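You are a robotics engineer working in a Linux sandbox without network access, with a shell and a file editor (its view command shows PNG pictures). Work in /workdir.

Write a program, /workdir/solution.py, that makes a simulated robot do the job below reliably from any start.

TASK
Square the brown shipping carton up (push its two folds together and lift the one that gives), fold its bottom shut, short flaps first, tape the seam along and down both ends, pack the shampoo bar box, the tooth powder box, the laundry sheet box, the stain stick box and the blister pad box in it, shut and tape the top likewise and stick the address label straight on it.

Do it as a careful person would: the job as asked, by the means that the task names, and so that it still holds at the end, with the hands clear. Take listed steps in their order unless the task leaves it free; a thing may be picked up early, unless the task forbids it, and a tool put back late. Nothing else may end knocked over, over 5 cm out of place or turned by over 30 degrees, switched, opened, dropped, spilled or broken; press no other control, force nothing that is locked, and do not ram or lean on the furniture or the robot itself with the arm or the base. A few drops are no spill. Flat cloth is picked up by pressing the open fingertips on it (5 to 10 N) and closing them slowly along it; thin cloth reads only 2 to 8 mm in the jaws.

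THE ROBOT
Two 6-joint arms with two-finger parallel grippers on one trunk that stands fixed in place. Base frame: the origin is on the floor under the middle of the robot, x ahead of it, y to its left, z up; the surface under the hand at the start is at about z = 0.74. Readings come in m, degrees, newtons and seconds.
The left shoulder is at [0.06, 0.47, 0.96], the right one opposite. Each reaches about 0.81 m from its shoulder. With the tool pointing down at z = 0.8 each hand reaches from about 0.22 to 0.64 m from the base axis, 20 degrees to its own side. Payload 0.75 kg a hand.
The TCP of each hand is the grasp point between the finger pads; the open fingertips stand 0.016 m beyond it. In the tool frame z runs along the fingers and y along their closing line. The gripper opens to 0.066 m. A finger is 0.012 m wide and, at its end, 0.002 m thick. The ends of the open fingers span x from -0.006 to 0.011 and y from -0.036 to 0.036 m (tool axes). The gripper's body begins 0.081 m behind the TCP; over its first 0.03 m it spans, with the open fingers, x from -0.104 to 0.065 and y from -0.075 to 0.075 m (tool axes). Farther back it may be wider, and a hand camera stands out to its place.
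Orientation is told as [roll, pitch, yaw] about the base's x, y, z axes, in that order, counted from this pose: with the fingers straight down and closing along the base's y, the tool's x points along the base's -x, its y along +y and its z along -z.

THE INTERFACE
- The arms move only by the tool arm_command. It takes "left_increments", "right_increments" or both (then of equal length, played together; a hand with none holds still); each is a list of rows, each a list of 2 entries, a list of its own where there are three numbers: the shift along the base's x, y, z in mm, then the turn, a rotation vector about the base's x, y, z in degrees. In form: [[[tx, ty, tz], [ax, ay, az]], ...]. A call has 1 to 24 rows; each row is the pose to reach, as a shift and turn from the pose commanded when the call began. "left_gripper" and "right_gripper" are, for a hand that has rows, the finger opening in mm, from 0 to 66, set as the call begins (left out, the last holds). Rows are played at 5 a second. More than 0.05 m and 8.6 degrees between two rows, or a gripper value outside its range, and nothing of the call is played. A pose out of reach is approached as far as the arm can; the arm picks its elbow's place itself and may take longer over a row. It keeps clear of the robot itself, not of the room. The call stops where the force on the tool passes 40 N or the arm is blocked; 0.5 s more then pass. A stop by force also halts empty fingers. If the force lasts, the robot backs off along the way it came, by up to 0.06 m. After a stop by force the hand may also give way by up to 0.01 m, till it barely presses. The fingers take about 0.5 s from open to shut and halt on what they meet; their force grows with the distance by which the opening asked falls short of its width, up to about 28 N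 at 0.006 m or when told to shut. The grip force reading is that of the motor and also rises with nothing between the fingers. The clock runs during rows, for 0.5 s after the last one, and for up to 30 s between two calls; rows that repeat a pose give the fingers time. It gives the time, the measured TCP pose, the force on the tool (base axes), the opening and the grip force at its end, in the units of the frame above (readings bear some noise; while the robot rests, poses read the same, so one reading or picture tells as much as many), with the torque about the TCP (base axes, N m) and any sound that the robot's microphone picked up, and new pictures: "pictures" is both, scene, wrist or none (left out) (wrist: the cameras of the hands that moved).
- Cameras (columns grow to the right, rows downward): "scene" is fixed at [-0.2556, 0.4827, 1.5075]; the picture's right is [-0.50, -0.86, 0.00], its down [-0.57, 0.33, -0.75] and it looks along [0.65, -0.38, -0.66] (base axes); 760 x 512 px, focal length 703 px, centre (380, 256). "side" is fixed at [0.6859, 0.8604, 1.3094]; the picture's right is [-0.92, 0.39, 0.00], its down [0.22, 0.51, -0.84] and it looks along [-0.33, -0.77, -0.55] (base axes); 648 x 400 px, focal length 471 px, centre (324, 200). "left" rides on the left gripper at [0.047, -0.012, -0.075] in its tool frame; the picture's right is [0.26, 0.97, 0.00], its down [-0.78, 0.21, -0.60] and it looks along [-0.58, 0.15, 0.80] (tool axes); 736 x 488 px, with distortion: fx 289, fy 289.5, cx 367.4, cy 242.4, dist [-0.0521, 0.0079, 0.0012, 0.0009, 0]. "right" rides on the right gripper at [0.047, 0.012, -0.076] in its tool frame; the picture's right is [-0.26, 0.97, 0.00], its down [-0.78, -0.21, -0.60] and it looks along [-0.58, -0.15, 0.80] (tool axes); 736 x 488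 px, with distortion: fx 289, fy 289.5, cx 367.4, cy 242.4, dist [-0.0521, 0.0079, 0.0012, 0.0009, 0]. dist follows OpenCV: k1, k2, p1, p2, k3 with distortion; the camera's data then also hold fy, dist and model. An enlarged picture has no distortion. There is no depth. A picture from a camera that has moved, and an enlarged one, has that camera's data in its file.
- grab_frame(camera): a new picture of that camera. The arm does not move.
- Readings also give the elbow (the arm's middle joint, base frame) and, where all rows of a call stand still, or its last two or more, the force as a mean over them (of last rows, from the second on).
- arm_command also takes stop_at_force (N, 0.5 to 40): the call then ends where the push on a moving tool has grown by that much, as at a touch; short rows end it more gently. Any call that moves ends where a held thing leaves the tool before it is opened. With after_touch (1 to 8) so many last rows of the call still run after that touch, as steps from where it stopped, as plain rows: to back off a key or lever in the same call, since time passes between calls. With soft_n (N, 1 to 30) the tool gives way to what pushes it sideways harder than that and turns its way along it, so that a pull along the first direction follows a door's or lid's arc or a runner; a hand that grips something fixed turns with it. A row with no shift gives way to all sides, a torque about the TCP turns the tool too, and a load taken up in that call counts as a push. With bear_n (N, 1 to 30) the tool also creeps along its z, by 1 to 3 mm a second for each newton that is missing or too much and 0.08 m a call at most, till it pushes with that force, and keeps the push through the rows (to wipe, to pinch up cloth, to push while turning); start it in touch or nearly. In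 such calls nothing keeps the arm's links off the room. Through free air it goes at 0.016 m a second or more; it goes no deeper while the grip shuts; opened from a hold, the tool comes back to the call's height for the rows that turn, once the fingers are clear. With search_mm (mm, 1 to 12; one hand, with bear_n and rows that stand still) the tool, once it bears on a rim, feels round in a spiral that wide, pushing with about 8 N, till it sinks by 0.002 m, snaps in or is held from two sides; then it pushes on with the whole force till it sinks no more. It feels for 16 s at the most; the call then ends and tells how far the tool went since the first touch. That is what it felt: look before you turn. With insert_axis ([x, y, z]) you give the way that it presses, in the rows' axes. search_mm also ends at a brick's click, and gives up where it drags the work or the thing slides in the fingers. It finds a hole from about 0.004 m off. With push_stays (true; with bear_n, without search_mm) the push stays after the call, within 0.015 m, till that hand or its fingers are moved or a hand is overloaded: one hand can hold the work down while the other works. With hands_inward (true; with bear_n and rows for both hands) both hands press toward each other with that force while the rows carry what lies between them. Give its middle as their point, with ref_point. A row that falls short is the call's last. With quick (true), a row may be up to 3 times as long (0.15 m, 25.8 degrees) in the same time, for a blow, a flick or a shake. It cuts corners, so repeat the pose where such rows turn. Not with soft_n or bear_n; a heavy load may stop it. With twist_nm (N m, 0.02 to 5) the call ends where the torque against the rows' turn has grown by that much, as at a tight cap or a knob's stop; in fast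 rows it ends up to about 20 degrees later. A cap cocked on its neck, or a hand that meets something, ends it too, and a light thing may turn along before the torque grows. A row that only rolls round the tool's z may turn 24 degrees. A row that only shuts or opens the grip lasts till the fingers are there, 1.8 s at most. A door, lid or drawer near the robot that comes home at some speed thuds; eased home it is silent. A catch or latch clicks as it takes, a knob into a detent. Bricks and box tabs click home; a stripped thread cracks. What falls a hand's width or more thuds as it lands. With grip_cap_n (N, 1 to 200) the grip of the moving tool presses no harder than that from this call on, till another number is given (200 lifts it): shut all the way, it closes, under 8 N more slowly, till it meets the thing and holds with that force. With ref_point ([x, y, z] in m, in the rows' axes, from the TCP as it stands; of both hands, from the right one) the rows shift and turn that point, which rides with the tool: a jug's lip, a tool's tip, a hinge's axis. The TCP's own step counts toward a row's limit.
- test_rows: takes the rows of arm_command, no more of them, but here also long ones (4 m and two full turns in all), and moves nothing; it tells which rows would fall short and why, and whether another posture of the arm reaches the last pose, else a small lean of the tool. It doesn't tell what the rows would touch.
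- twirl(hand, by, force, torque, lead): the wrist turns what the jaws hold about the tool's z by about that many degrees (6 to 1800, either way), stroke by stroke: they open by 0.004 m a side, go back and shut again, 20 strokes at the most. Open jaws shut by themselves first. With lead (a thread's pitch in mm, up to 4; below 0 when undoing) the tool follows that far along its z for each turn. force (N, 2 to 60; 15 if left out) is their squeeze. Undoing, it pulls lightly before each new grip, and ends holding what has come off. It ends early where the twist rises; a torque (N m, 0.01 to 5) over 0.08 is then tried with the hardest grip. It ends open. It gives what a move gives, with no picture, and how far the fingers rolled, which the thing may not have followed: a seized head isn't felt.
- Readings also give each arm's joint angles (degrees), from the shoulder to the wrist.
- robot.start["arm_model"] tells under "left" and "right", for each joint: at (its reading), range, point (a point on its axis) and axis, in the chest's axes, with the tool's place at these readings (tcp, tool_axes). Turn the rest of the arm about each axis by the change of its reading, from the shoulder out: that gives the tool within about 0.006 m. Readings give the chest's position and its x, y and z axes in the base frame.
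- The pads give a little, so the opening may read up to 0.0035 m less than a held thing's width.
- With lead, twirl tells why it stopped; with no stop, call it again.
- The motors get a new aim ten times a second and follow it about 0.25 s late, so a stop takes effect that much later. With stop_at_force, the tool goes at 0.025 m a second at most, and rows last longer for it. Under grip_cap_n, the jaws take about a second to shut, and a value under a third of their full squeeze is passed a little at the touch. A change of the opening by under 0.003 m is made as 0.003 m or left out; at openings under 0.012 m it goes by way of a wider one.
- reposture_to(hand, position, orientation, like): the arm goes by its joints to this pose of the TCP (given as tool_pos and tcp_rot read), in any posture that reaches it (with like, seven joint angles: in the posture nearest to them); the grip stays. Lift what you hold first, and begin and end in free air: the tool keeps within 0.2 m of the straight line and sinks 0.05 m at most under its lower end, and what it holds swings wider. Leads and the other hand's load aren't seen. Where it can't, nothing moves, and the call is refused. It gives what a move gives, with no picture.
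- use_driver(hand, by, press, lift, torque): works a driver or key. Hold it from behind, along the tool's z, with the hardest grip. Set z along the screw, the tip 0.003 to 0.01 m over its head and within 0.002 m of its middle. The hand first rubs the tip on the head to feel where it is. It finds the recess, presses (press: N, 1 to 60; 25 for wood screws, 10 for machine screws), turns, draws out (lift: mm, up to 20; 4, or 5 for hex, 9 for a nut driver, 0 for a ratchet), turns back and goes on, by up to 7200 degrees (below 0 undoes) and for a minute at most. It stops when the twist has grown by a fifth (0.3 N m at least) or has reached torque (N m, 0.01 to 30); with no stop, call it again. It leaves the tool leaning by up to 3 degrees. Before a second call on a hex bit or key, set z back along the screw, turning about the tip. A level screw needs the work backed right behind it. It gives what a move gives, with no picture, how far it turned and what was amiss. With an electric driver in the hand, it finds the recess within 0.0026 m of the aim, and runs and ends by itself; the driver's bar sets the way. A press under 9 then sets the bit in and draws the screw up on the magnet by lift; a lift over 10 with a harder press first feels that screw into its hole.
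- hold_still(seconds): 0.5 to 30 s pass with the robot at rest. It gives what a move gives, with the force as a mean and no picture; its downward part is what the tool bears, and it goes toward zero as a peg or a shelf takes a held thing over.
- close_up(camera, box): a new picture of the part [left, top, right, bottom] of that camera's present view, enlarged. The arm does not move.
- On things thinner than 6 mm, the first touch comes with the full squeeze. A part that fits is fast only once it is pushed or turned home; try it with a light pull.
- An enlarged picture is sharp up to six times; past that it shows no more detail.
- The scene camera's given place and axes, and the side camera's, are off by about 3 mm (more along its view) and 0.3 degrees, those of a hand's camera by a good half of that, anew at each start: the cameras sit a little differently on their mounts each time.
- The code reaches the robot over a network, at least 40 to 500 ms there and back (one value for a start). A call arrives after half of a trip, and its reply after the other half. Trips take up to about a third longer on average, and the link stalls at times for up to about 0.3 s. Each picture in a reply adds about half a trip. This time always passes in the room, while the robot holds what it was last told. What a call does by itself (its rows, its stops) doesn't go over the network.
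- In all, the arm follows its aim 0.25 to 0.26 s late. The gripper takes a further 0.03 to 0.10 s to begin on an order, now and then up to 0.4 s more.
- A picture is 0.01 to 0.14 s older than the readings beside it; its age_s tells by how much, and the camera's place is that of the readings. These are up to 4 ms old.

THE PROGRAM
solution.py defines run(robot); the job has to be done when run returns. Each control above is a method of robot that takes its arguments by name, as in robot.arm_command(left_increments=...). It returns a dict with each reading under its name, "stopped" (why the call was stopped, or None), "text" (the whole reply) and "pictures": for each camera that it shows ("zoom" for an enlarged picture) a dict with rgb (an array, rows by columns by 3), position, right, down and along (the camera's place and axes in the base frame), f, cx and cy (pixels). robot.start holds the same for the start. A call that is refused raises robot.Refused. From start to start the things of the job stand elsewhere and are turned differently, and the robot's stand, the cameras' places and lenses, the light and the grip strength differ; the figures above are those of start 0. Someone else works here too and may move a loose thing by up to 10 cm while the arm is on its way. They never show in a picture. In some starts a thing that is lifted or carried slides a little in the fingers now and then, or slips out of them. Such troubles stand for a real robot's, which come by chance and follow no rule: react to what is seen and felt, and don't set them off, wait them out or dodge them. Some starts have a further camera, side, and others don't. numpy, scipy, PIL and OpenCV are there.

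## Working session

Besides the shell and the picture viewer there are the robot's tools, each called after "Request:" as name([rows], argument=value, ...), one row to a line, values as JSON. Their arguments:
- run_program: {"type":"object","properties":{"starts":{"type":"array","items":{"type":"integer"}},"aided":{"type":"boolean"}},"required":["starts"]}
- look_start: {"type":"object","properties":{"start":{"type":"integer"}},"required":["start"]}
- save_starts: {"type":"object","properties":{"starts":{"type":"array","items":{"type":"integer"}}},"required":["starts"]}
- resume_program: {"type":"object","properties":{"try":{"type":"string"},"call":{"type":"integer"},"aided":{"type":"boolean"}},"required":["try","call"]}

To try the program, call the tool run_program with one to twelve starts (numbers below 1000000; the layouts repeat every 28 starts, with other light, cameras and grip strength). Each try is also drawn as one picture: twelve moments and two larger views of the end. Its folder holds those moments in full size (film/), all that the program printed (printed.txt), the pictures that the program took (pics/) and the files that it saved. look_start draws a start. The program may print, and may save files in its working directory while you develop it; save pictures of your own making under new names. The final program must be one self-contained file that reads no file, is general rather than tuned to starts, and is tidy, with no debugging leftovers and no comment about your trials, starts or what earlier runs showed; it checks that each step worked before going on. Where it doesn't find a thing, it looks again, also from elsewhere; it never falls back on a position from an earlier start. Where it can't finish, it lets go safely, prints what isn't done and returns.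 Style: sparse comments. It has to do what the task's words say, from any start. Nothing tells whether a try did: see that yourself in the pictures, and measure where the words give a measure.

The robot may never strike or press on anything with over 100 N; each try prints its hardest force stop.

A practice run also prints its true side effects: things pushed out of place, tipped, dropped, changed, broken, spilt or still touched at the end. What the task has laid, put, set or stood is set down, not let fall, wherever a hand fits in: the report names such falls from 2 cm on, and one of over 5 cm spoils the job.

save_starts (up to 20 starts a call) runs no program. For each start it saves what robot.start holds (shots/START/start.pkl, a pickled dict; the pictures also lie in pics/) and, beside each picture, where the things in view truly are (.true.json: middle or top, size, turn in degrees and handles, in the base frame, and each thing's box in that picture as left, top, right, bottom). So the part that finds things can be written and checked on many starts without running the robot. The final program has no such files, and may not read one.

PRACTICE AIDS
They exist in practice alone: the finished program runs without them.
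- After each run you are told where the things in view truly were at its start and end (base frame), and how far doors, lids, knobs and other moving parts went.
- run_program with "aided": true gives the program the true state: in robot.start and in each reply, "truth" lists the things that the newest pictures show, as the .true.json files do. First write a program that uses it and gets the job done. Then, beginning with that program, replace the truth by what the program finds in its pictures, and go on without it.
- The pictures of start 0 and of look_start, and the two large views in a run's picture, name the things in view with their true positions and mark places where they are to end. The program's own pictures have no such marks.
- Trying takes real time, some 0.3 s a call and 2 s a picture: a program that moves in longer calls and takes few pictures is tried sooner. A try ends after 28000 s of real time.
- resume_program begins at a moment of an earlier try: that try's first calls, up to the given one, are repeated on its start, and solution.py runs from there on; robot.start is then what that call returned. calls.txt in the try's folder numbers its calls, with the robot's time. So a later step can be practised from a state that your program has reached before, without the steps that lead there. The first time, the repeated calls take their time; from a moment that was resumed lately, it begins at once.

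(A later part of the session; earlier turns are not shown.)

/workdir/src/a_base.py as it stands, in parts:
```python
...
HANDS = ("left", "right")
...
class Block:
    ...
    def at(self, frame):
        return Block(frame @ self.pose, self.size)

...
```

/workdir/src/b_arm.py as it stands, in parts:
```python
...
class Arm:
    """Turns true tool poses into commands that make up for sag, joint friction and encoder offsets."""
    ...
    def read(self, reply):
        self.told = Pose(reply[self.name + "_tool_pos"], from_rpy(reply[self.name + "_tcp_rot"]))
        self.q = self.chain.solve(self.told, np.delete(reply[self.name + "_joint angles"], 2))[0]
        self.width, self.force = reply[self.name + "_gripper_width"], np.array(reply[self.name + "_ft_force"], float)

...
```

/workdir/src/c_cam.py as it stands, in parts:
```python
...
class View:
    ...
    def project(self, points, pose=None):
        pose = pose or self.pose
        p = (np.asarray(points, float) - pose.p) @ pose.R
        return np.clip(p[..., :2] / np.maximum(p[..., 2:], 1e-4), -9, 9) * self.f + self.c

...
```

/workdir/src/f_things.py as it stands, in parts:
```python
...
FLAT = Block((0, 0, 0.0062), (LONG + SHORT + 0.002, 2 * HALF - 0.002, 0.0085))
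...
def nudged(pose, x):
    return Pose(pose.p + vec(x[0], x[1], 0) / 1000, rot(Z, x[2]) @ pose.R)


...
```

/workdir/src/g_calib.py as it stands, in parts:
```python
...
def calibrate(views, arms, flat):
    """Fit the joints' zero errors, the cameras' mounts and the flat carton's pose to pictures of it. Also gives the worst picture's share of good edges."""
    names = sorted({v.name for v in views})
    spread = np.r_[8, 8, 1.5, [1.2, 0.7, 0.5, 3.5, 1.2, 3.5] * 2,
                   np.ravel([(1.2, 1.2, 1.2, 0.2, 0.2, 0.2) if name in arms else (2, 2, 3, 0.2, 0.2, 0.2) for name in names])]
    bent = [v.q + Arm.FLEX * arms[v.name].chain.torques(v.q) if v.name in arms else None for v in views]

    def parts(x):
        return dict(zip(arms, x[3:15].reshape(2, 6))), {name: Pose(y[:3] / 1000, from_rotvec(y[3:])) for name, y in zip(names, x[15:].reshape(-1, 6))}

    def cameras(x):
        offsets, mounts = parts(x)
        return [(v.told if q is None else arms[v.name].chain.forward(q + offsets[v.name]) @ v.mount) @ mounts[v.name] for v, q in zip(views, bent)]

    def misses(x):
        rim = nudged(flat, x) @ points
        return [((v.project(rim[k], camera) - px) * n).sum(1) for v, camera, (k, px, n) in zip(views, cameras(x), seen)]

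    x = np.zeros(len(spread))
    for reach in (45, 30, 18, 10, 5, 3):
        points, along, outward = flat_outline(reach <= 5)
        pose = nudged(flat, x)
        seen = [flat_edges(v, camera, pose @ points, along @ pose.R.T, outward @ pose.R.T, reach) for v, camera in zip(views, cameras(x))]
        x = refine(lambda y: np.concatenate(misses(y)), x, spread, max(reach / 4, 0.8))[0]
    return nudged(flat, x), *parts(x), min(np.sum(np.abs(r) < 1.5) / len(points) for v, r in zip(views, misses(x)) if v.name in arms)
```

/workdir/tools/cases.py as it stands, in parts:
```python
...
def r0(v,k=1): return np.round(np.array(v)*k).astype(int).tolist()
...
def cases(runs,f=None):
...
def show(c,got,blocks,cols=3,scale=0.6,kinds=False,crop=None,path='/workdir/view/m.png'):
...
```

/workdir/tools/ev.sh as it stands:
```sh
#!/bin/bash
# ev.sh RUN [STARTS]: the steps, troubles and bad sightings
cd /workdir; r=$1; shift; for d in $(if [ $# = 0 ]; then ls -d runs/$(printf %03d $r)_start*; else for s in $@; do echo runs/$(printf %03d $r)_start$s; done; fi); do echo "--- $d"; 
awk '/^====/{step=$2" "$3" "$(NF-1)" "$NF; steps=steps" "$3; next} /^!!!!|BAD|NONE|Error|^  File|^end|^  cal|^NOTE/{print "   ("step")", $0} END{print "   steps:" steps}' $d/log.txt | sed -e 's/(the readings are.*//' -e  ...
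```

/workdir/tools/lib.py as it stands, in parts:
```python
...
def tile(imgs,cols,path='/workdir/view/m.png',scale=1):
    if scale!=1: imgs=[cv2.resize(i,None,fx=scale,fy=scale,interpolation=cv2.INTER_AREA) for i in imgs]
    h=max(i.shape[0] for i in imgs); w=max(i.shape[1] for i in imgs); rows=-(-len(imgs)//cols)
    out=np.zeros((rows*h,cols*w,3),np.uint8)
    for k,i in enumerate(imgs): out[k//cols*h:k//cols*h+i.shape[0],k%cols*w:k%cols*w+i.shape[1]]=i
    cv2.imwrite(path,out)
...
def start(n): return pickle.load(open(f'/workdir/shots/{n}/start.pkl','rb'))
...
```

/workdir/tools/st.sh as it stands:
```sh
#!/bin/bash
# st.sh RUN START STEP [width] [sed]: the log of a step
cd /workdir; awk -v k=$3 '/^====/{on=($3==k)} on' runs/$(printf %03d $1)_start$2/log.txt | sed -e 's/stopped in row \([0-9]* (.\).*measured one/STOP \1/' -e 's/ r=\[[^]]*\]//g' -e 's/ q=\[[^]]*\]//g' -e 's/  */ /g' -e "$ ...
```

Request:
run_program(starts=[3,19,2,12,24,14], aided=true)

```text
start 3: the program ran to its end; ended at 114 s after 86 calls; force stops 0; side effects: none; picture: runs/063_start3/film.png
truly, at the start (base frame, m): brown shipping carton middle [0.453, 0.055, 0.742], turned -90.0 degrees; shampoo bar box middle [0.35, 0.233, 0.757], turned -109.0 degrees; brown shipping carton inside top [0.408, 0.055, 0.828], turned -90.0 degrees; tooth powder box middle [0.528, 0.409, 0.758], turned -146.0 degrees; laundry sheet box middle [0.355, 0.424, 0.755], turned -60.0 degrees; stain stick box middle [0.682, 0.288, 0.756], turned -68.0 degrees; blister pad box middle [0.678, 0.176, 0.753], turned -123.0 degrees; address label middle [0.563, -0.48, 0.815], turned -90.0 degrees; brown shipping carton back bottom flap middle [0.359, -0.115, 0.752], turned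 to 0.0 degrees (shut 90.0, open 0.0); brown shipping carton back wall middle [0.453, -0.115, 0.752], turned to 178.0 degrees (shut 90.0, open 0.0); brown shipping carton front bottom flap middle [0.359, 0.055, 0.742], turned to 0.0 degrees (shut 90.0, open 0.0); brown shipping carton left bottom flap middle [0.363, 0.09, 0.749], turned to 0.0 degrees (shut 90.0, open 0.0); brown shipping carton left wall middle [0.453, 0.09, 0.749], turned to 2.0 degrees (shut 90.0, open 0.0); brown shipping carton back top flap middle [0.547, -0.115, 0.752], turned to 0.0 degrees (shut 90.0, open 0.0); brown shipping carton front top flap middle [0.547, 0.055, 0.742], turned to 0.0 degrees (shut 90.0, open 0.0); brown shipping carton left top flap middle [0.543, 0.09, 0.749], turned to 0.0 degrees (shut 90.0, open 0.0)
truly, at the end (base frame, m): brown shipping carton middle [0.453, 0.055, 0.742], turned -90.0 degrees; shampoo bar box middle [0.453, 0.607, 0.757], turned -162.0 degrees; brown shipping carton inside top [0.408, 0.055, 0.828], turned -90.0 degrees; tooth powder box middle [0.528, 0.409, 0.758], turned -146.0 degrees; laundry sheet box middle [0.355, 0.424, 0.755], turned -60.0 degrees; stain stick box middle [0.492, 0.504, 0.756], turned 29.0 degrees; blister pad box middle [0.594, 0.216, 0.753], turned -122.0 degrees; address label middle [0.563, -0.48, 0.815], turned -90.0 degrees; red tape gun middle [0.467, -0.341, 0.769], turned 10.0 degrees; label feeder middle [0.589, -0.48, 0.777], turned -90.0 degrees; brown shipping carton left bottom flap middle [0.363, 0.09, 0.749], turned to 0.0 degrees (shut 90.0, open 0.0); brown shipping carton left wall middle [0.453, 0.09, 0.749], turned to 2.0 degrees (shut 90.0, open 0.0); brown shipping carton front bottom flap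 middle [0.359, 0.055, 0.742], turned to 0.0 degrees (shut 90.0, open 0.0); brown shipping carton left top flap middle [0.543, 0.09, 0.749], turned to 0.0 degrees (shut 90.0, open 0.0); brown shipping carton right wall middle [0.453, -0.15, 0.745], turned to 2.0 degrees (shut 90.0, open 0.0); brown shipping carton right top flap middle [0.543, -0.15, 0.745], turned to -0.0 degrees (shut 90.0, open 0.0)
truly, parts that move: brown shipping carton back bottom flap turns from 90 (shut) to 0 (open) degrees: 0 at the start, 0 to 0 on the way, 0 at the end; brown shipping carton back wall turns from 90 (shut) to 0 (open) degrees: 178 at the start, 178 to 178 on the way, 178 at the end; brown shipping carton front bottom flap turns from 90 (shut) to 0 (open) degrees: 0 at the start, 0 to 0 on the way, 0 at the end; brown shipping carton left bottom flap turns from 90 (shut) to 0 (open) degrees: 0 at the start, 0 to 0 on the way, 0 at the end; brown shipping carton left wall turns from 90 (shut) to 0 (open) degrees: 2 at the start, 2 to 2 on the way, 2 at the end; brown shipping carton back top flap turns from 90 (shut) to 0 (open) degrees: 0 at the start, 0 to 0 on the way, 0 at the end; brown shipping carton front top flap turns from 90 (shut) to 0 (open) degrees: 0 at the start, 0 to 0 on the way, 0 at the end; brown shipping carton left top flap turns from 90 (shut) to 0 (open) degrees: 0 at the start, 0 to 0 on the way, 0 at the end

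start 19: the program ran to its end; ended at 183 s after 130 calls; force stops 0; side effects: none; picture: runs/063_start19/film.png
truly, at the start (base frame, m): brown shipping carton middle [0.498, 0.195, 0.742], turned -87.0 degrees; shampoo bar box middle [0.444, 0.383, 0.757], turned -67.0 degrees; brown shipping carton inside top [0.453, 0.193, 0.828], turned -87.0 degrees; tooth powder box middle [0.46, 0.587, 0.758], turned -41.0 degrees; laundry sheet box middle [0.705, 0.459, 0.755], turned 101.0 degrees; stain stick box middle [0.706, 0.176, 0.756], turned -135.0 degrees; blister pad box middle [0.592, 0.396, 0.753], turned -60.0 degrees; address label middle [0.536, -0.395, 0.815], turned -77.0 degrees; brown shipping carton back bottom flap middle [0.412, 0.021, 0.752], turned to 0.0 degrees (shut 90.0, open 0.0); brown shipping carton left bottom flap middle [0.406, 0.226, 0.749], turned to 0.0 degrees (shut 90.0, open 0.0); brown shipping carton left wall middle [0.496, 0.23, 0.749], turned to 2.0 degrees (shut 90.0, open 0.0); brown shipping carton front bottom flap middle [0.404, 0.19, 0.742], turned to 0.0 degrees (shut 90.0, open 0.0); brown shipping carton back wall middle [0.506, 0.025, 0.752], turned to 178.0 degrees (shut 90.0, open 0.0); brown shipping carton left top flap middle [0.586, 0.234, 0.749], turned to 0.0 degrees (shut 90.0, open 0.0); brown shipping carton front top flap middle [0.591, 0.2, 0.742], turned to 0.0 degrees (shut 90.0, open 0.0); brown shipping carton back top flap middle [0.6, 0.03, 0.752], turned to 0.0 degrees (shut 90.0, open 0.0)
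truly, at the end (base frame, m): brown shipping carton middle [0.423, 0.194, 0.742], turned -69.0 degrees; shampoo bar box middle [0.444, 0.383, 0.757], turned -67.0 degrees; brown shipping carton inside top [0.382, 0.178, 0.829], turned -69.0 degrees; tooth powder box middle [0.46, 0.587, 0.758], turned -41.0 degrees; laundry sheet box middle [0.658, 0.46, 0.755], turned 101.0 degrees; stain stick box middle [0.669, 0.193, 0.756], turned -137.0 degrees; blister pad box middle [0.517, 0.499, 0.753], turned -152.0 degrees; address label middle [0.536, -0.395, 0.815], turned -77.0 degrees; brown shipping carton front top flap middle [0.511, 0.227, 0.742], turned to -0.0 degrees (shut 90.0, open 0.0); brown shipping carton left top flap middle [0.495, 0.259, 0.748], turned to 0.3 degrees (shut 90.0, open 0.0); brown shipping carton back top flap middle [0.572, 0.069, 0.752], turned to 0.0 degrees (shut 90.0, open 0.0); brown shipping carton right top flap middle [0.581, 0.035, 0.745], turned to -0.0 degrees (shut 90.0, open 0.0); brown shipping carton left wall middle [0.411, 0.227, 0.749], turned to 2.0 degrees (shut 90.0, open 0.0); brown shipping carton back wall middle [0.484, 0.035, 0.752], turned to 178.0 degrees (shut 90.0, open 0.0); label feeder middle [0.561, -0.389, 0.777], turned -77.0 degrees; brown shipping carton right wall middle [0.497, 0.002, 0.745], turned to 2.0 degrees (shut 90.0, open 0.0)
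truly, parts that move: brown shipping carton back bottom flap turns from 90 (shut) to 0 (open) degrees: 0 at the start, 0 to 0 on the way, 0 at the end; brown shipping carton left bottom flap turns from 90 (shut) to 0 (open) degrees: 0 at the start, 0 to 0 on the way, 0 at the end; brown shipping carton left wall turns from 90 (shut) to 0 (open) degrees: 2 at the start, 2 to 2 on the way, 2 at the end; brown shipping carton front bottom flap turns from 90 (shut) to 0 (open) degrees: 0 at the start, 0 to 0 on the way, 0 at the end; brown shipping carton back wall turns from 90 (shut) to 0 (open) degrees: 178 at the start, 178 to 178 on the way, 178 at the end; brown shipping carton left top flap turns from 90 (shut) to 0 (open) degrees: 0 at the start, 0 to 0.4 on the way, 0.3 at the end; brown shipping carton front top flap turns from 90 (shut) to 0 (open) degrees: 0 at the start, 0 to 0 on the way, -0 at the end; brown shipping carton back top flap turns from 90 (shut) to 0 (open) degrees: 0 at the start, 0 to 0 on the way, 0 at the end
Gave up: the stain stick box has been moved. Not done: make room

start 2: the program ran to its end; ended at 78 s after 60 calls; force stops 0; side effects: none; picture: runs/063_start2/film.png
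truly, at the start (base frame, m): brown shipping carton middle [0.353, 0.094, 0.742], turned -91.0 degrees; shampoo bar box middle [0.271, 0.509, 0.757], turned 117.0 degrees; brown shipping carton inside top [0.308, 0.095, 0.828], turned -91.0 degrees; tooth powder box middle [0.446, 0.499, 0.758], turned -16.0 degrees; laundry sheet box middle [0.392, 0.304, 0.755], turned -120.0 degrees; stain stick box middle [0.576, 0.132, 0.756], turned -32.0 degrees; blister pad box middle [0.544, 0.397, 0.753], turned -84.0 degrees; address label middle [0.475, -0.442, 0.815], turned -114.0 degrees; brown shipping carton back bottom flap middle [0.256, -0.073, 0.752], turned to 0.0 degrees (shut 90.0, open 0.0); brown shipping carton front bottom flap middle [0.259, 0.096, 0.742], turned to 0.0 degrees (shut 90.0, open 0.0); brown shipping carton back wall middle [0.349, -0.075, 0.752], turned to 178.0 degrees (shut 90.0, open 0.0); brown shipping carton left bottom flap middle [0.264, 0.131, 0.749], turned to 0.0 degrees (shut 90.0, open 0.0); brown shipping carton left wall middle [0.354, 0.13, 0.749], turned to 2.0 degrees (shut 90.0, open 0.0); brown shipping carton back top flap middle [0.443, -0.077, 0.752], turned to 0.0 degrees (shut 90.0, open 0.0); brown shipping carton front top flap middle [0.447, 0.092, 0.742], turned to 0.0 degrees (shut 90.0, open 0.0); brown shipping carton left top flap middle [0.444, 0.128, 0.749], turned to 0.0 degrees (shut 90.0, open 0.0)
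truly, at the end (base frame, m): brown shipping carton middle [0.353, 0.094, 0.742], turned -91.0 degrees; shampoo bar box middle [0.271, 0.509, 0.757], turned 117.0 degrees; brown shipping carton inside top [0.308, 0.095, 0.828], turned -91.0 degrees; tooth powder box middle [0.446, 0.499, 0.758], turned -16.0 degrees; laundry sheet box middle [0.447, 0.644, 0.755], turned -156.0 degrees; stain stick box middle [0.444, 0.339, 0.756], turned -43.0 degrees; blister pad box middle [0.544, 0.397, 0.753], turned -84.0 degrees; address label middle [0.475, -0.442, 0.815], turned -114.0 degrees; label feeder middle [0.498, -0.453, 0.777], turned -114.0 degrees; red tape gun middle [0.406, -0.264, 0.769], turned 10.0 degrees; brown shipping carton left wall middle [0.354, 0.13, 0.749], turned to 2.0 degrees (shut 90.0, open 0.0); brown shipping carton left bottom flap middle [0.264, 0.131, 0.749], turned to 0.0 degrees (shut 90.0, open 0.0); brown shipping carton left top flap middle [0.444, 0.128, 0.749], turned to 0.0 degrees (shut 90.0, open 0.0); brown shipping carton front bottom flap middle [0.259, 0.096, 0.742], turned to 0.0 degrees (shut 90.0, open 0.0); brown shipping carton front top flap middle [0.447, 0.092, 0.742], turned to 0.0 degrees (shut 90.0, open 0.0); brown shipping carton back top flap middle [0.443, -0.077, 0.752], turned to 0.0 degrees (shut 90.0, open 0.0)
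truly, parts that move: brown shipping carton back bottom flap turns from 90 (shut) to 0 (open) degrees: 0 at the start, 0 to 0 on the way, 0 at the end; brown shipping carton front bottom flap turns from 90 (shut) to 0 (open) degrees: 0 at the start, 0 to 0 on the way, 0 at the end; brown shipping carton back wall turns from 90 (shut) to 0 (open) degrees: 178 at the start, 178 to 178 on the way, 178 at the end; brown shipping carton left bottom flap turns from 90 (shut) to 0 (open) degrees: 0 at the start, 0 to 0 on the way, 0 at the end; brown shipping carton left wall turns from 90 (shut) to 0 (open) degrees: 2 at the start, 2 to 2 on the way, 2 at the end; brown shipping carton back top flap turns from 90 (shut) to 0 (open) degrees: 0 at the start, 0 to 0 on the way, 0 at the end; brown shipping carton front top flap turns from 90 (shut) to 0 (open) degrees: 0 at the start, 0 to 0 on the way, 0 at the end; brown shipping carton left top flap turns from 90 (shut) to 0 (open) degrees: 0 at the start, 0 to 0 on the way, 0 at the end

start 12: the program ran to its end; ended at 121 s after 107 calls; force stops 0; side effects: none; picture: runs/063_start12/film.png
truly, at the start (base frame, m): brown shipping carton middle [0.463, 0.098, 0.742], turned -92.0 degrees; shampoo bar box middle [0.571, 0.346, 0.757], turned -37.0 degrees; brown shipping carton inside top [0.418, 0.1, 0.828], turned -92.0 degrees; tooth powder box middle [0.416, 0.4, 0.758], turned -170.0 degrees; laundry sheet box middle [0.71, 0.352, 0.755], turned 110.0 degrees; stain stick box middle [0.655, 0.18, 0.756], turned 49.0 degrees; blister pad box middle [0.606, 0.454, 0.753], turned -45.0 degrees; address label middle [0.613, -0.43, 0.815], turned -90.0 degrees; brown shipping carton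 back bottom flap middle [0.362, -0.068, 0.752], turned to 0.0 degrees (shut 90.0, open 0.0); brown shipping carton back wall middle [0.456, -0.072, 0.752], turned to 178.0 degrees (shut 90.0, open 0.0); brown shipping carton front bottom flap middle [0.369, 0.102, 0.742], turned to 0.0 degrees (shut 90.0, open 0.0); brown shipping carton left bottom flap middle [0.375, 0.137, 0.749], turned to 0.0 degrees (shut 90.0, open 0.0); brown shipping carton back top flap middle [0.55, -0.076, 0.752], turned to 0.0 degrees (shut 90.0, open 0.0); brown shipping carton left wall middle [0.464, 0.133, 0.749], turned to 2.0 degrees (shut 90.0, open 0.0); brown shipping carton front top flap middle [0.557, 0.094, 0.742], turned to 0.0 degrees (shut 90.0, open 0.0); brown shipping carton left top flap middle [0.554, 0.129, 0.749], turned to 0.0 degrees (shut 90.0, open 0.0)
truly, at the end (base frame, m): brown shipping carton middle [0.463, 0.098, 0.742], turned -92.0 degrees; shampoo bar box middle [0.571, 0.346, 0.757], turned -37.0 degrees; brown shipping carton inside top [0.418, 0.1, 0.828], turned -92.0 degrees; tooth powder box middle [0.416, 0.4, 0.758], turned -170.0 degrees; laundry sheet box middle [0.71, 0.352, 0.755], turned 110.0 degrees; stain stick box middle [0.655, 0.18, 0.756], turned 49.0 degrees; blister pad box middle [0.606, 0.454, 0.753], turned -45.0 degrees; address label middle [0.613, -0.43, 0.815], turned -90.0 degrees; label feeder middle [0.639, -0.43, 0.777], turned -90.0 degrees; red tape gun middle [0.517, -0.291, 0.769], turned 10.0 degrees; brown shipping carton left wall middle [0.464, 0.133, 0.749], turned to 2.0 degrees (shut 90.0, open 0.0); brown shipping carton left top flap middle [0.554, 0.129, 0.749], turned to 0.0 degrees (shut 90.0, open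 0.0); brown shipping carton left bottom flap middle [0.375, 0.137, 0.749], turned to 0.0 degrees (shut 90.0, open 0.0)
truly, parts that move: brown shipping carton back bottom flap turns from 90 (shut) to 0 (open) degrees: 0 at the start, 0 to 0 on the way, 0 at the end; brown shipping carton back wall turns from 90 (shut) to 0 (open) degrees: 178 at the start, 178 to 178 on the way, 178 at the end; brown shipping carton front bottom flap turns from 90 (shut) to 0 (open) degrees: 0 at the start, 0 to 0 on the way, 0 at the end; brown shipping carton left bottom flap turns from 90 (shut) to 0 (open) degrees: 0 at the start, 0 to 0 on the way, 0 at the end; brown shipping carton back top flap turns from 90 (shut) to 0 (open) degrees: 0 at the start, 0 to 0 on the way, 0 at the end; brown shipping carton left wall turns from 90 (shut) to 0 (open) degrees: 2 at the start, 2 to 2 on the way, 2 at the end; brown shipping carton front top flap turns from 90 (shut) to 0 (open) degrees: 0 at the start, 0 to 0 on the way, 0 at the end; brown shipping carton left top flap turns from 90 (shut) to 0 (open) degrees: 0 at the start, 0 to 0 on the way, 0 at the end
Gave up: the pictures of the flat carton don't agree. Not done: learn the arms; find the things; make room

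start 24: the program ran to its end; ended at 118 s after 92 calls; force stops 0; side effects: none; picture: runs/063_start24/film.png
truly, at the start (base frame, m): brown shipping carton middle [0.403, 0.055, 0.742], turned -90.0 degrees; shampoo bar box middle [0.269, 0.313, 0.757], turned 33.0 degrees; brown shipping carton inside top [0.358, 0.055, 0.828], turned -90.0 degrees; tooth powder box middle [0.503, 0.239, 0.758], turned 34.0 degrees; laundry sheet box middle [0.577, 0.371, 0.755], turned -21.0 degrees; stain stick box middle [0.44, 0.406, 0.756], turned 2.0 degrees; blister pad box middle [0.603, -0.06, 0.753], turned 166.0 degrees; address label middle [0.513, -0.48, 0.815], turned -90.0 degrees; brown shipping carton left wall middle [0.403, 0.09, 0.749], turned to 2.0 degrees (shut 90.0, open 0.0); brown shipping carton left bottom flap middle [0.313, 0.09, 0.749], turned to 0.0 degrees (shut 90.0, open 0.0); brown shipping carton left top flap middle [0.493, 0.09, 0.749], turned to 0.0 degrees (shut 90.0, open 0.0); brown shipping carton front bottom flap middle [0.309, 0.055, 0.742], turned to 0.0 degrees (shut 90.0, open 0.0); brown shipping carton front top flap middle [0.497, 0.055, 0.742], turned to 0.0 degrees (shut 90.0, open 0.0); label feeder middle [0.539, -0.48, 0.777], turned -90.0 degrees; red tape gun middle [0.417, -0.341, 0.769], turned 10.0 degrees
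truly, at the end (base frame, m): brown shipping carton middle [0.402, 0.046, 0.742], turned -110.0 degrees; shampoo bar box middle [0.269, 0.313, 0.757], turned 33.0 degrees; brown shipping carton inside top [0.36, 0.061, 0.828], turned -110.0 degrees; tooth powder box middle [0.452, 0.619, 0.758], turned 45.0 degrees; laundry sheet box middle [0.577, 0.371, 0.755], turned -21.0 degrees; stain stick box middle [0.44, 0.406, 0.756], turned 2.0 degrees; blister pad box middle [0.453, 0.295, 0.753], turned 156.0 degrees; address label middle [0.513, -0.48, 0.815], turned -90.0 degrees; red tape gun middle [0.417, -0.341, 0.769], turned 10.0 degrees; brown shipping carton right top flap middle [0.415, -0.178, 0.745], turned to -0.0 degrees (shut 90.0, open 0.0); label feeder middle [0.539, -0.48, 0.777], turned -90.0 degrees; brown shipping carton right wall middle [0.331, -0.147, 0.745], turned to 2.0 degrees (shut 90.0, open 0.0); brown shipping carton back top flap middle [0.431, -0.146, 0.751], turned to 0.4 degrees (shut 90.0, open 0.0); brown shipping carton left bottom flap middle [0.33, 0.11, 0.748], turned to 0.3 degrees (shut 90.0, open 0.0); brown shipping carton back wall middle [0.343, -0.113, 0.752], turned to 178.0 degrees (shut 90.0, open 0.0); brown shipping carton front bottom flap middle [0.314, 0.078, 0.742], turned to -0.0 degrees (shut 90.0, open 0.0)
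truly, parts that move: brown shipping carton left wall turns from 90 (shut) to 0 (open) degrees: 2 at the start, 2 to 2 on the way, 2 at the end; brown shipping carton left bottom flap turns from 90 (shut) to 0 (open) degrees: 0 at the start, 0 to 0.4 on the way, 0.3 at the end; brown shipping carton left top flap turns from 90 (shut) to 0 (open) degrees: 0 at the start, 0 to 0 on the way, 0 at the end; brown shipping carton front bottom flap turns from 90 (shut) to 0 (open) degrees: 0 at the start, 0 to 0 on the way, -0 at the end; brown shipping carton front top flap turns from 90 (shut) to 0 (open) degrees: 0 at the start, 0 to 0 on the way, 0 at the end; brown shipping carton back bottom flap turns from 90 (shut) to 0 (open) degrees: 0 at the start, 0 to 0 on the way, 0 at the end; brown shipping carton right bottom flap turns from 90 (shut) to 0 (open) degrees: -0 at the start, -0 to -0 on the way, 0 at the end; brown shipping carton back wall turns from 90 (shut) to 0 (open) degrees: 178 at the start, 178 to 178 on the way, 178 at the end

start 14: the program ran to its end; ended at 100 s after 71 calls; force stops 0; side effects: none; picture: runs/063_start14/film.png
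truly, at the start (base frame, m): brown shipping carton middle [0.371, 0.06, 0.742], turned -94.0 degrees; shampoo bar box middle [0.429, 0.24, 0.757], turned 29.0 degrees; brown shipping carton inside top [0.326, 0.063, 0.828], turned -94.0 degrees; tooth powder box middle [0.243, 0.386, 0.758], turned -124.0 degrees; laundry sheet box middle [0.6, 0.073, 0.755], turned -116.0 degrees; stain stick box middle [0.423, 0.42, 0.756], turned 128.0 degrees; blister pad box middle [0.577, 0.255, 0.753], turned 100.0 degrees; address label middle [0.499, -0.502, 0.815], turned -112.0 degrees; brown shipping carton back wall middle [0.36, -0.109, 0.752], turned to 178.0 degrees (shut 90.0, open 0.0); brown shipping carton back bottom flap middle [0.266, -0.103, 0.752], turned to 0.0 degrees (shut 90.0, open 0.0); brown shipping carton back top flap middle [0.453, -0.115, 0.752], turned to 0.0 degrees (shut 90.0, open 0.0); brown shipping carton front bottom flap middle [0.277, 0.066, 0.742], turned to 0.0 degrees (shut 90.0, open 0.0); brown shipping carton left wall middle [0.373, 0.095, 0.749], turned to 2.0 degrees (shut 90.0, open 0.0); brown shipping carton left bottom flap middle [0.283, 0.101, 0.749], turned to 0.0 degrees (shut 90.0, open 0.0); brown shipping carton front top flap middle [0.464, 0.054, 0.742], turned to 0.0 degrees (shut 90.0, open 0.0); brown shipping carton left top flap middle [0.463, 0.09, 0.749], turned to 0.0 degrees (shut 90.0, open 0.0)
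truly, at the end (base frame, m): brown shipping carton middle [0.358, 0.062, 0.742], turned -88.0 degrees; shampoo bar box middle [0.456, 0.601, 0.757], turned 17.0 degrees; brown shipping carton inside top [0.313, 0.06, 0.829], turned -88.0 degrees; tooth powder box middle [0.243, 0.386, 0.758], turned -124.0 degrees; laundry sheet box middle [0.515, 0.501, 0.755], turned 3.0 degrees; stain stick box middle [0.423, 0.42, 0.756], turned 128.0 degrees; blister pad box middle [0.577, 0.255, 0.753], turned 100.0 degrees; address label middle [0.499, -0.502, 0.815], turned -112.0 degrees; label feeder middle [0.523, -0.512, 0.777], turned -112.0 degrees; red tape gun middle [0.378, -0.308, 0.769], turned 19.0 degrees; brown shipping carton left wall middle [0.357, 0.097, 0.749], turned to 2.0 degrees (shut 90.0, open 0.0); brown shipping carton left bottom flap middle [0.267, 0.094, 0.749], turned to 0.0 degrees (shut 90.0, open 0.0); brown shipping carton left top flap middle [0.447, 0.099, 0.748], turned to 0.3 degrees (shut 90.0, open 0.0); brown shipping carton right top flap middle [0.454, -0.141, 0.745], turned to -0.0 degrees (shut 90.0, open 0.0); brown shipping carton front bottom flap middle [0.264, 0.059, 0.742], turned to 0.0 degrees (shut 90.0, open 0.0); brown shipping carton front top flap middle [0.452, 0.065, 0.742], turned to -0.0 degrees (shut 90.0, open 0.0)
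truly, parts that move: brown shipping carton back wall turns from 90 (shut) to 0 (open) degrees: 178 at the start, 178 to 178 on the way, 178 at the end; brown shipping carton back bottom flap turns from 90 (shut) to 0 (open) degrees: 0 at the start, 0 to 0 on the way, 0 at the end; brown shipping carton back top flap turns from 90 (shut) to 0 (open) degrees: 0 at the start, 0 to 0 on the way, 0 at the end; brown shipping carton front bottom flap turns from 90 (shut) to 0 (open) degrees: 0 at the start, 0 to 0 on the way, 0 at the end; brown shipping carton left wall turns from 90 (shut) to 0 (open) degrees: 2 at the start, 2 to 2 on the way, 2 at the end; brown shipping carton left bottom flap turns from 90 (shut) to 0 (open) degrees: 0 at the start, 0 to 0 on the way, 0 at the end; brown shipping carton front top flap turns from 90 (shut) to 0 (open) degrees: 0 at the start, 0 to 0 on the way, -0 at the end; brown shipping carton left top flap turns from 90 (shut) to 0 (open) degrees: 0 at the start, 0 to 0.4 on the way, 0.3 at the end
```

```bash
cd /workdir; W=200 tools/ev.sh 63; grep -h "share\b" runs/063_start*/log.txt | grep -v cal | awk '{printf "%s ", $3}'
```

```text
--- runs/063_start12
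   ([0] 0 t=0 rt=0)   cal [2.8 -1.5 0.0] -0.1 share 0.04 [[-0.8 -0.5 -0.2 2.9 -1.1 -0.9] [1.0 0.8 -0.1 -2.6 -0.6 4.0]]
   ([0] 0 t=0 rt=0) !!!! [16] learn the arms: the pictures of the flat carton don't agree
   ([21] 0 t=21 rt=70)   cal [3.8 -0.7 0.0] 0.1 share 0.07 [[-0.9 -0.5 -0.2 2.9 -1.1 -0.8] [1.4 0.5 0.5 -2.7 -1.5 3.0]]
   ([21] 0 t=21 rt=70) !!!! [38] learn the arms: the pictures of the flat carton don't agree
   ([43] 0 t=46 rt=158)   cal [4.4 0.1 0.0] 0.1 share 0.06 [[-1.0 -0.4 -0.2 3.0 -1.1 -0.9] [1.5 0.9 -0.1 -2.8 -1.2 3.1]]
   ([43] 0 t=46 rt=158) !!!! [60] learn the arms: the pictures of the flat carton don't agree
   ([65] 0 t=71 rt=240)   cal [4.0 -0.2 0.0] 0.2 share 0.04 [[-1.0 -0.4 -0.3 2.9 -1.1 -0.9] [1.4 0.9 -0.0 -2.7 -1.3 3.1]]
   ([65] 0 t=71 rt=240) !!!! [82] learn the arms: the pictures of the flat carton don't agree
   ([87] 0 t=96 rt=319)   cal [4.3 -0.3 0.0] 0.1 share 0.02 [[-1.0 -0.5 -0.3 2.9 -1.1 -0.8] [1.5 0.6 0.3 -2.7 -1.5 3.1]]
   ([87] 0 t=96 rt=319) !!!! [104] learn the arms: the pictures of the flat carton don't agree
   ([87] 0 t=96 rt=319) end 107 120.6 390.90147614479065
   steps: 0 0 0 0 0 0 0 0 0
--- runs/063_start14
   ([0] 0 t=0 rt=0)   cal [2.4 0.1 0.0] 0.8 share 0.62 [[0.4 -0.2 -0.6 -0.9 -0.1 2.1] [0.6 -0.5 0.3 -1.4 -2.2 0.6]]
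   ([24] 2 t=25 rt=97) NOTE pull laundry sheet left [600 73 755] 80
   ([24] 2 t=25 rt=97) end 71 99.9 350.3933913707733
   steps: 0 1 2
--- runs/063_start19
   ([0] 0 t=0 rt=0)   cal [-4.6 2.1 0.0] 0.0 share 0.68 [[-0.1 -0.3 -0.1 0.1 0.7 -0.5] [-0.0 -1.1 0.4 0.9 -0.6 -0.3]]
   ([25] 2 t=28 rt=105) NOTE pull laundry sheet left [700 460 755] 50
   ([25] 2 t=28 rt=105) NOTE pull stain stick left [701 177 756] 115
   ([25] 2 t=28 rt=105) NOTE pull stain stick left [665 195 756] 75
   ([25] 2 t=28 rt=105) !!!! [74] make room: the stain stick box has been moved
   ([79] 2 t=110 rt=360) NOTE pull stain stick left [665 195 756] 75
   ([79] 2 t=110 rt=360) !!!! [87] make room: the stain stick box has been moved
   ([92] 2 t=128 rt=413) NOTE pull stain stick left [665 195 756] 75
   ([92] 2 t=128 rt=413) !!!! [100] make room: the stain stick box has been moved
   ([105] 2 t=147 rt=461) NOTE pull stain stick left [665 195 756] 75
   ([105] 2 t=147 rt=461) !!!! [114] make room: the stain stick box has been moved
   ([119] 2 t=165 rt=501) NOTE pull stain stick left [665 195 756] 75
   ([119] 2 t=165 rt=501) !!!! [127] make room: the stain stick box has been moved
   ([119] 2 t=165 rt=501) end 130 183.1 540.1348686218262
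   steps: 0 1 2 2 2 2 2 2 2 2 2
--- runs/063_start2
   ([0] 0 t=0 rt=0)   cal [1.7 0.8 0.0] -0.4 share 0.49 [[-1.0 -0.4 0.3 3.1 -1.9 1.7] [1.4 -0.4 -0.1 -3.4 -0.8 2.1]]
   ([24] 2 t=24 rt=99) end 60 77.5 279.5019929409027
   steps: 0 1 2
--- runs/063_start24
   ([0] 0 t=0 rt=0)   cal [4.5 3.4 0.0] 0.6 share 0.57 [[-0.2 -0.3 -0.4 -0.7 -0.0 5.4] [-0.2 -0.4 -0.3 2.2 -2.9 2.8]]
   ([25] 2 t=26 rt=95) NOTE pull blister pad right [608 -56 753] 96
   ([25] 2 t=26 rt=95) end 92 117.7 388.9451184272766
   steps: 0 1 2
--- runs/063_start3
   ([0] 0 t=0 rt=0)   cal [-1.2 -4.5 0.0] -0.6 share 0.68 [[1.2 -0.5 -0.1 -1.2 -1.6 6.3] [-0.9 -0.6 -0.3 0.4 1.6 0.6]]
   ([25] 2 t=24 rt=99) !!!! [46] make room: the stain stick box is not where it was
   ([51] 2 t=65 rt=234) NOTE pull blister pad left [680 169 753] 99
   ([51] 2 t=65 rt=234) end 86 113.9 391.8997733592987
   steps: 0 1 2 2 2
0.00 0.01 0.00 0.00 0.01 0.40 0.49 0.45 0.53 0.51 0.52 0.03 0.07 0.00 0.00 0.00 0.00 0.00 0.08 0.00 
```

```bash
cd /workdir; tools/st.sh 63 19 2 170 | grep -A11 "NOTE pull" | grep -v "see \(tooth\|shampoo\|blister\)" | head -30; cat > /tmp/t.py <<'E'
__name__='x'
exec(open('/workdir/tools/cases.py').read())
for c in cases([(63,'12')],'calibrate'):
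    print([ (v.name,r0(v.table)) for v in c['views']()])
    show(c,None,lambda p:[FLAT.at(p)],cols=4,scale=0.42); break
E
python /tmp/t.py
```

```text
NOTE pull laundry sheet left [700, 460, 755] 50
[45] pull_in:13 | l [631 460 863] d=[-1.5 1.4 0.6] F=[-8 0 2] w=65.9 
[46] pull_in:14 | l [634 458 863] d=[1.7 -1.0 0.0] F=[-9 -1 0] w=65.9 
 see laundry sheet [700, 461, 755]/101 err [-0.8, -0.1, 0.0]/0.4 0.0s
[48] pull_in:17 | l [665 458 785] d=[0.0 -0.5 0.4] F=[-9 2 4] w=51.0 
 share still_there 0.01
[50] pull_in:20 | l [671 458 773] d=[1.0 -1.0 0.8] F=[-9 0 5] w=51.0 
[51] pull_in:21 | l [621 460 773] d=[2.2 -0.2 1.0] F=[8 0 -3] w=51.2 
[52] pull_in:22 | l [602 459 853] d=[2.7 -0.9 1.2] F=[9 -1 -4] w=51.0 
[55] find_boxes:6 | l [328 328 1041] d=[-1.9 -2.0 1.1] F=[6 -3 1] w=65.9 
--
NOTE pull stain stick left [701, 177, 756] 115
[57] pull_in:13 | l [638 202 865] d=[1.1 -1.2 1.7] F=[-10 5 1] w=65.9 
[58] pull_in:14 | l [638 204 864] d=[1.0 -0.1 0.1] F=[10 -5 -1] w=65.9 
 see stain stick [701, 178, 756]/45 err [-0.0, 1.4, 0.0]/0.4 0.2s
[60] pull_in:17 | l [665 194 784] d=[-1.4 0.9 -0.8] F=[-13 6 2] w=55.0 
[61] pull_in:18 | l [668 191 786] d=[0.9 -1.6 0.6] F=[-13 6 3] w=55.0 
 share still_there 0.40
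[63] pull_in:20 | l [671 188 774] d=[0.0 -2.3 0.7] F=[-13 6 4] w=55.0 
[64] pull_in:21 | l [569 236 776] d=[3.2 -2.2 2.8] F=[9 -4 0] w=54.6 
[65] pull_in:22 | l [548 245 853] d=[0.4 -1.3 0.0] F=[7 -4 -4] w=55.0 
[68] find_boxes:6 | l [330 329 1040] d=[0.4 -1.2 -0.3] F=[6 -2 2] w=65.9 
--
NOTE pull stain stick left [665, 195, 756] 75
[70] pull_in:13 | l [601 222 864] d=[1.1 1.1 0.4] F=[-8 3 1] w=65.9 
[71] pull_in:14 | l [600 221 863] d=[-0.5 -0.6 -0.6] F=[1 -2 0] w=65.9 
 see stain stick [664, 195, 756]/43 err [0.3, 1.5, 0.0]/0.5 0.2s
[73] pull_in:17 | l [630 209 785] d=[-0.4 -0.4 0.3] F=[-9 4 4] w=55.0 
 share still_there 0.49
!!!! [74] make room: the stain stick box has been moved
[('scene', [187, 173, 141]), ('side', [166, 151, 122]), ('left', [192, 189, 161]), ('right', [227, 207, 175]), ('left', [221, 216, 186]), ('right', [228, 208, 175]), ('left', [188, 184, 158]), ('right', [199, 182, 153]), ('left', [201, 197, 169]), ('right', [213, 195, 166])]
```

View /workdir/view/m.png

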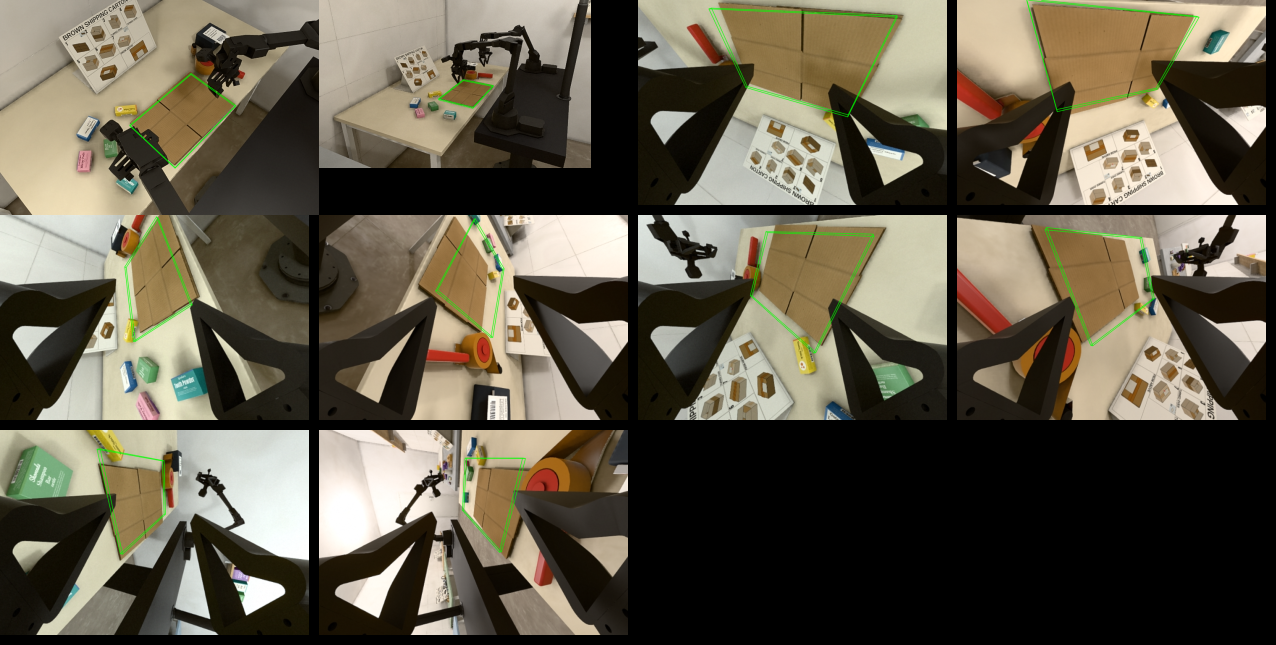

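```bash
cd /workdir; cat > /tmp/t.py <<'E'
__name__='x'
src=open('/workdir/tools/cases.py').read()
exec(src)
code=open('/workdir/src/g_calib.py').read().replace("    return nudged(flat, x), *parts(x)","    global DBG; DBG=(seen,misses(x),cameras(x),nudged(flat,x)@points)\n    return nudged(flat, x), *parts(x)")
exec(code)
st=start(12); arms={h:Arm(h,st) for h in HANDS}
for c in cases([(63,'12')],'calibrate'):
    vs=c['views'](); t0=time.time(); got=calibrate(vs,arms,c['a'][1]); seen,ms,cams,pts=DBG
    print(['%s %d/%d'%(v.name[0],np.sum(np.abs(m)<1.5),len(m)) for v,m in zip(vs,ms)],len(pts))
    imgs=[]
    for v,cam,(k,px,n) in list(zip(vs,cams,seen))[6:]:
        img=v.rgb[...,::-1].copy()
        for p in v.project(pts,cam): cv2.circle(img,tuple(p.astype(int).tolist()),2,(0,255,0),-1)
        for p in px: cv2.circle(img,tuple(p.astype(int).tolist()),2,(255,0,255),-1)
        imgs.append(img)
    tile(imgs,2,'/workdir/view/m.png',0.8); break
E
python /tmp/t.py
```

```text
['s 65/72', 's 75/82', 'l 67/75', 'r 30/52', 'l 59/82', 'r 4/7', 'l 79/84', 'r 19/25', 'l 81/85', 'r 20/25'] 90
```

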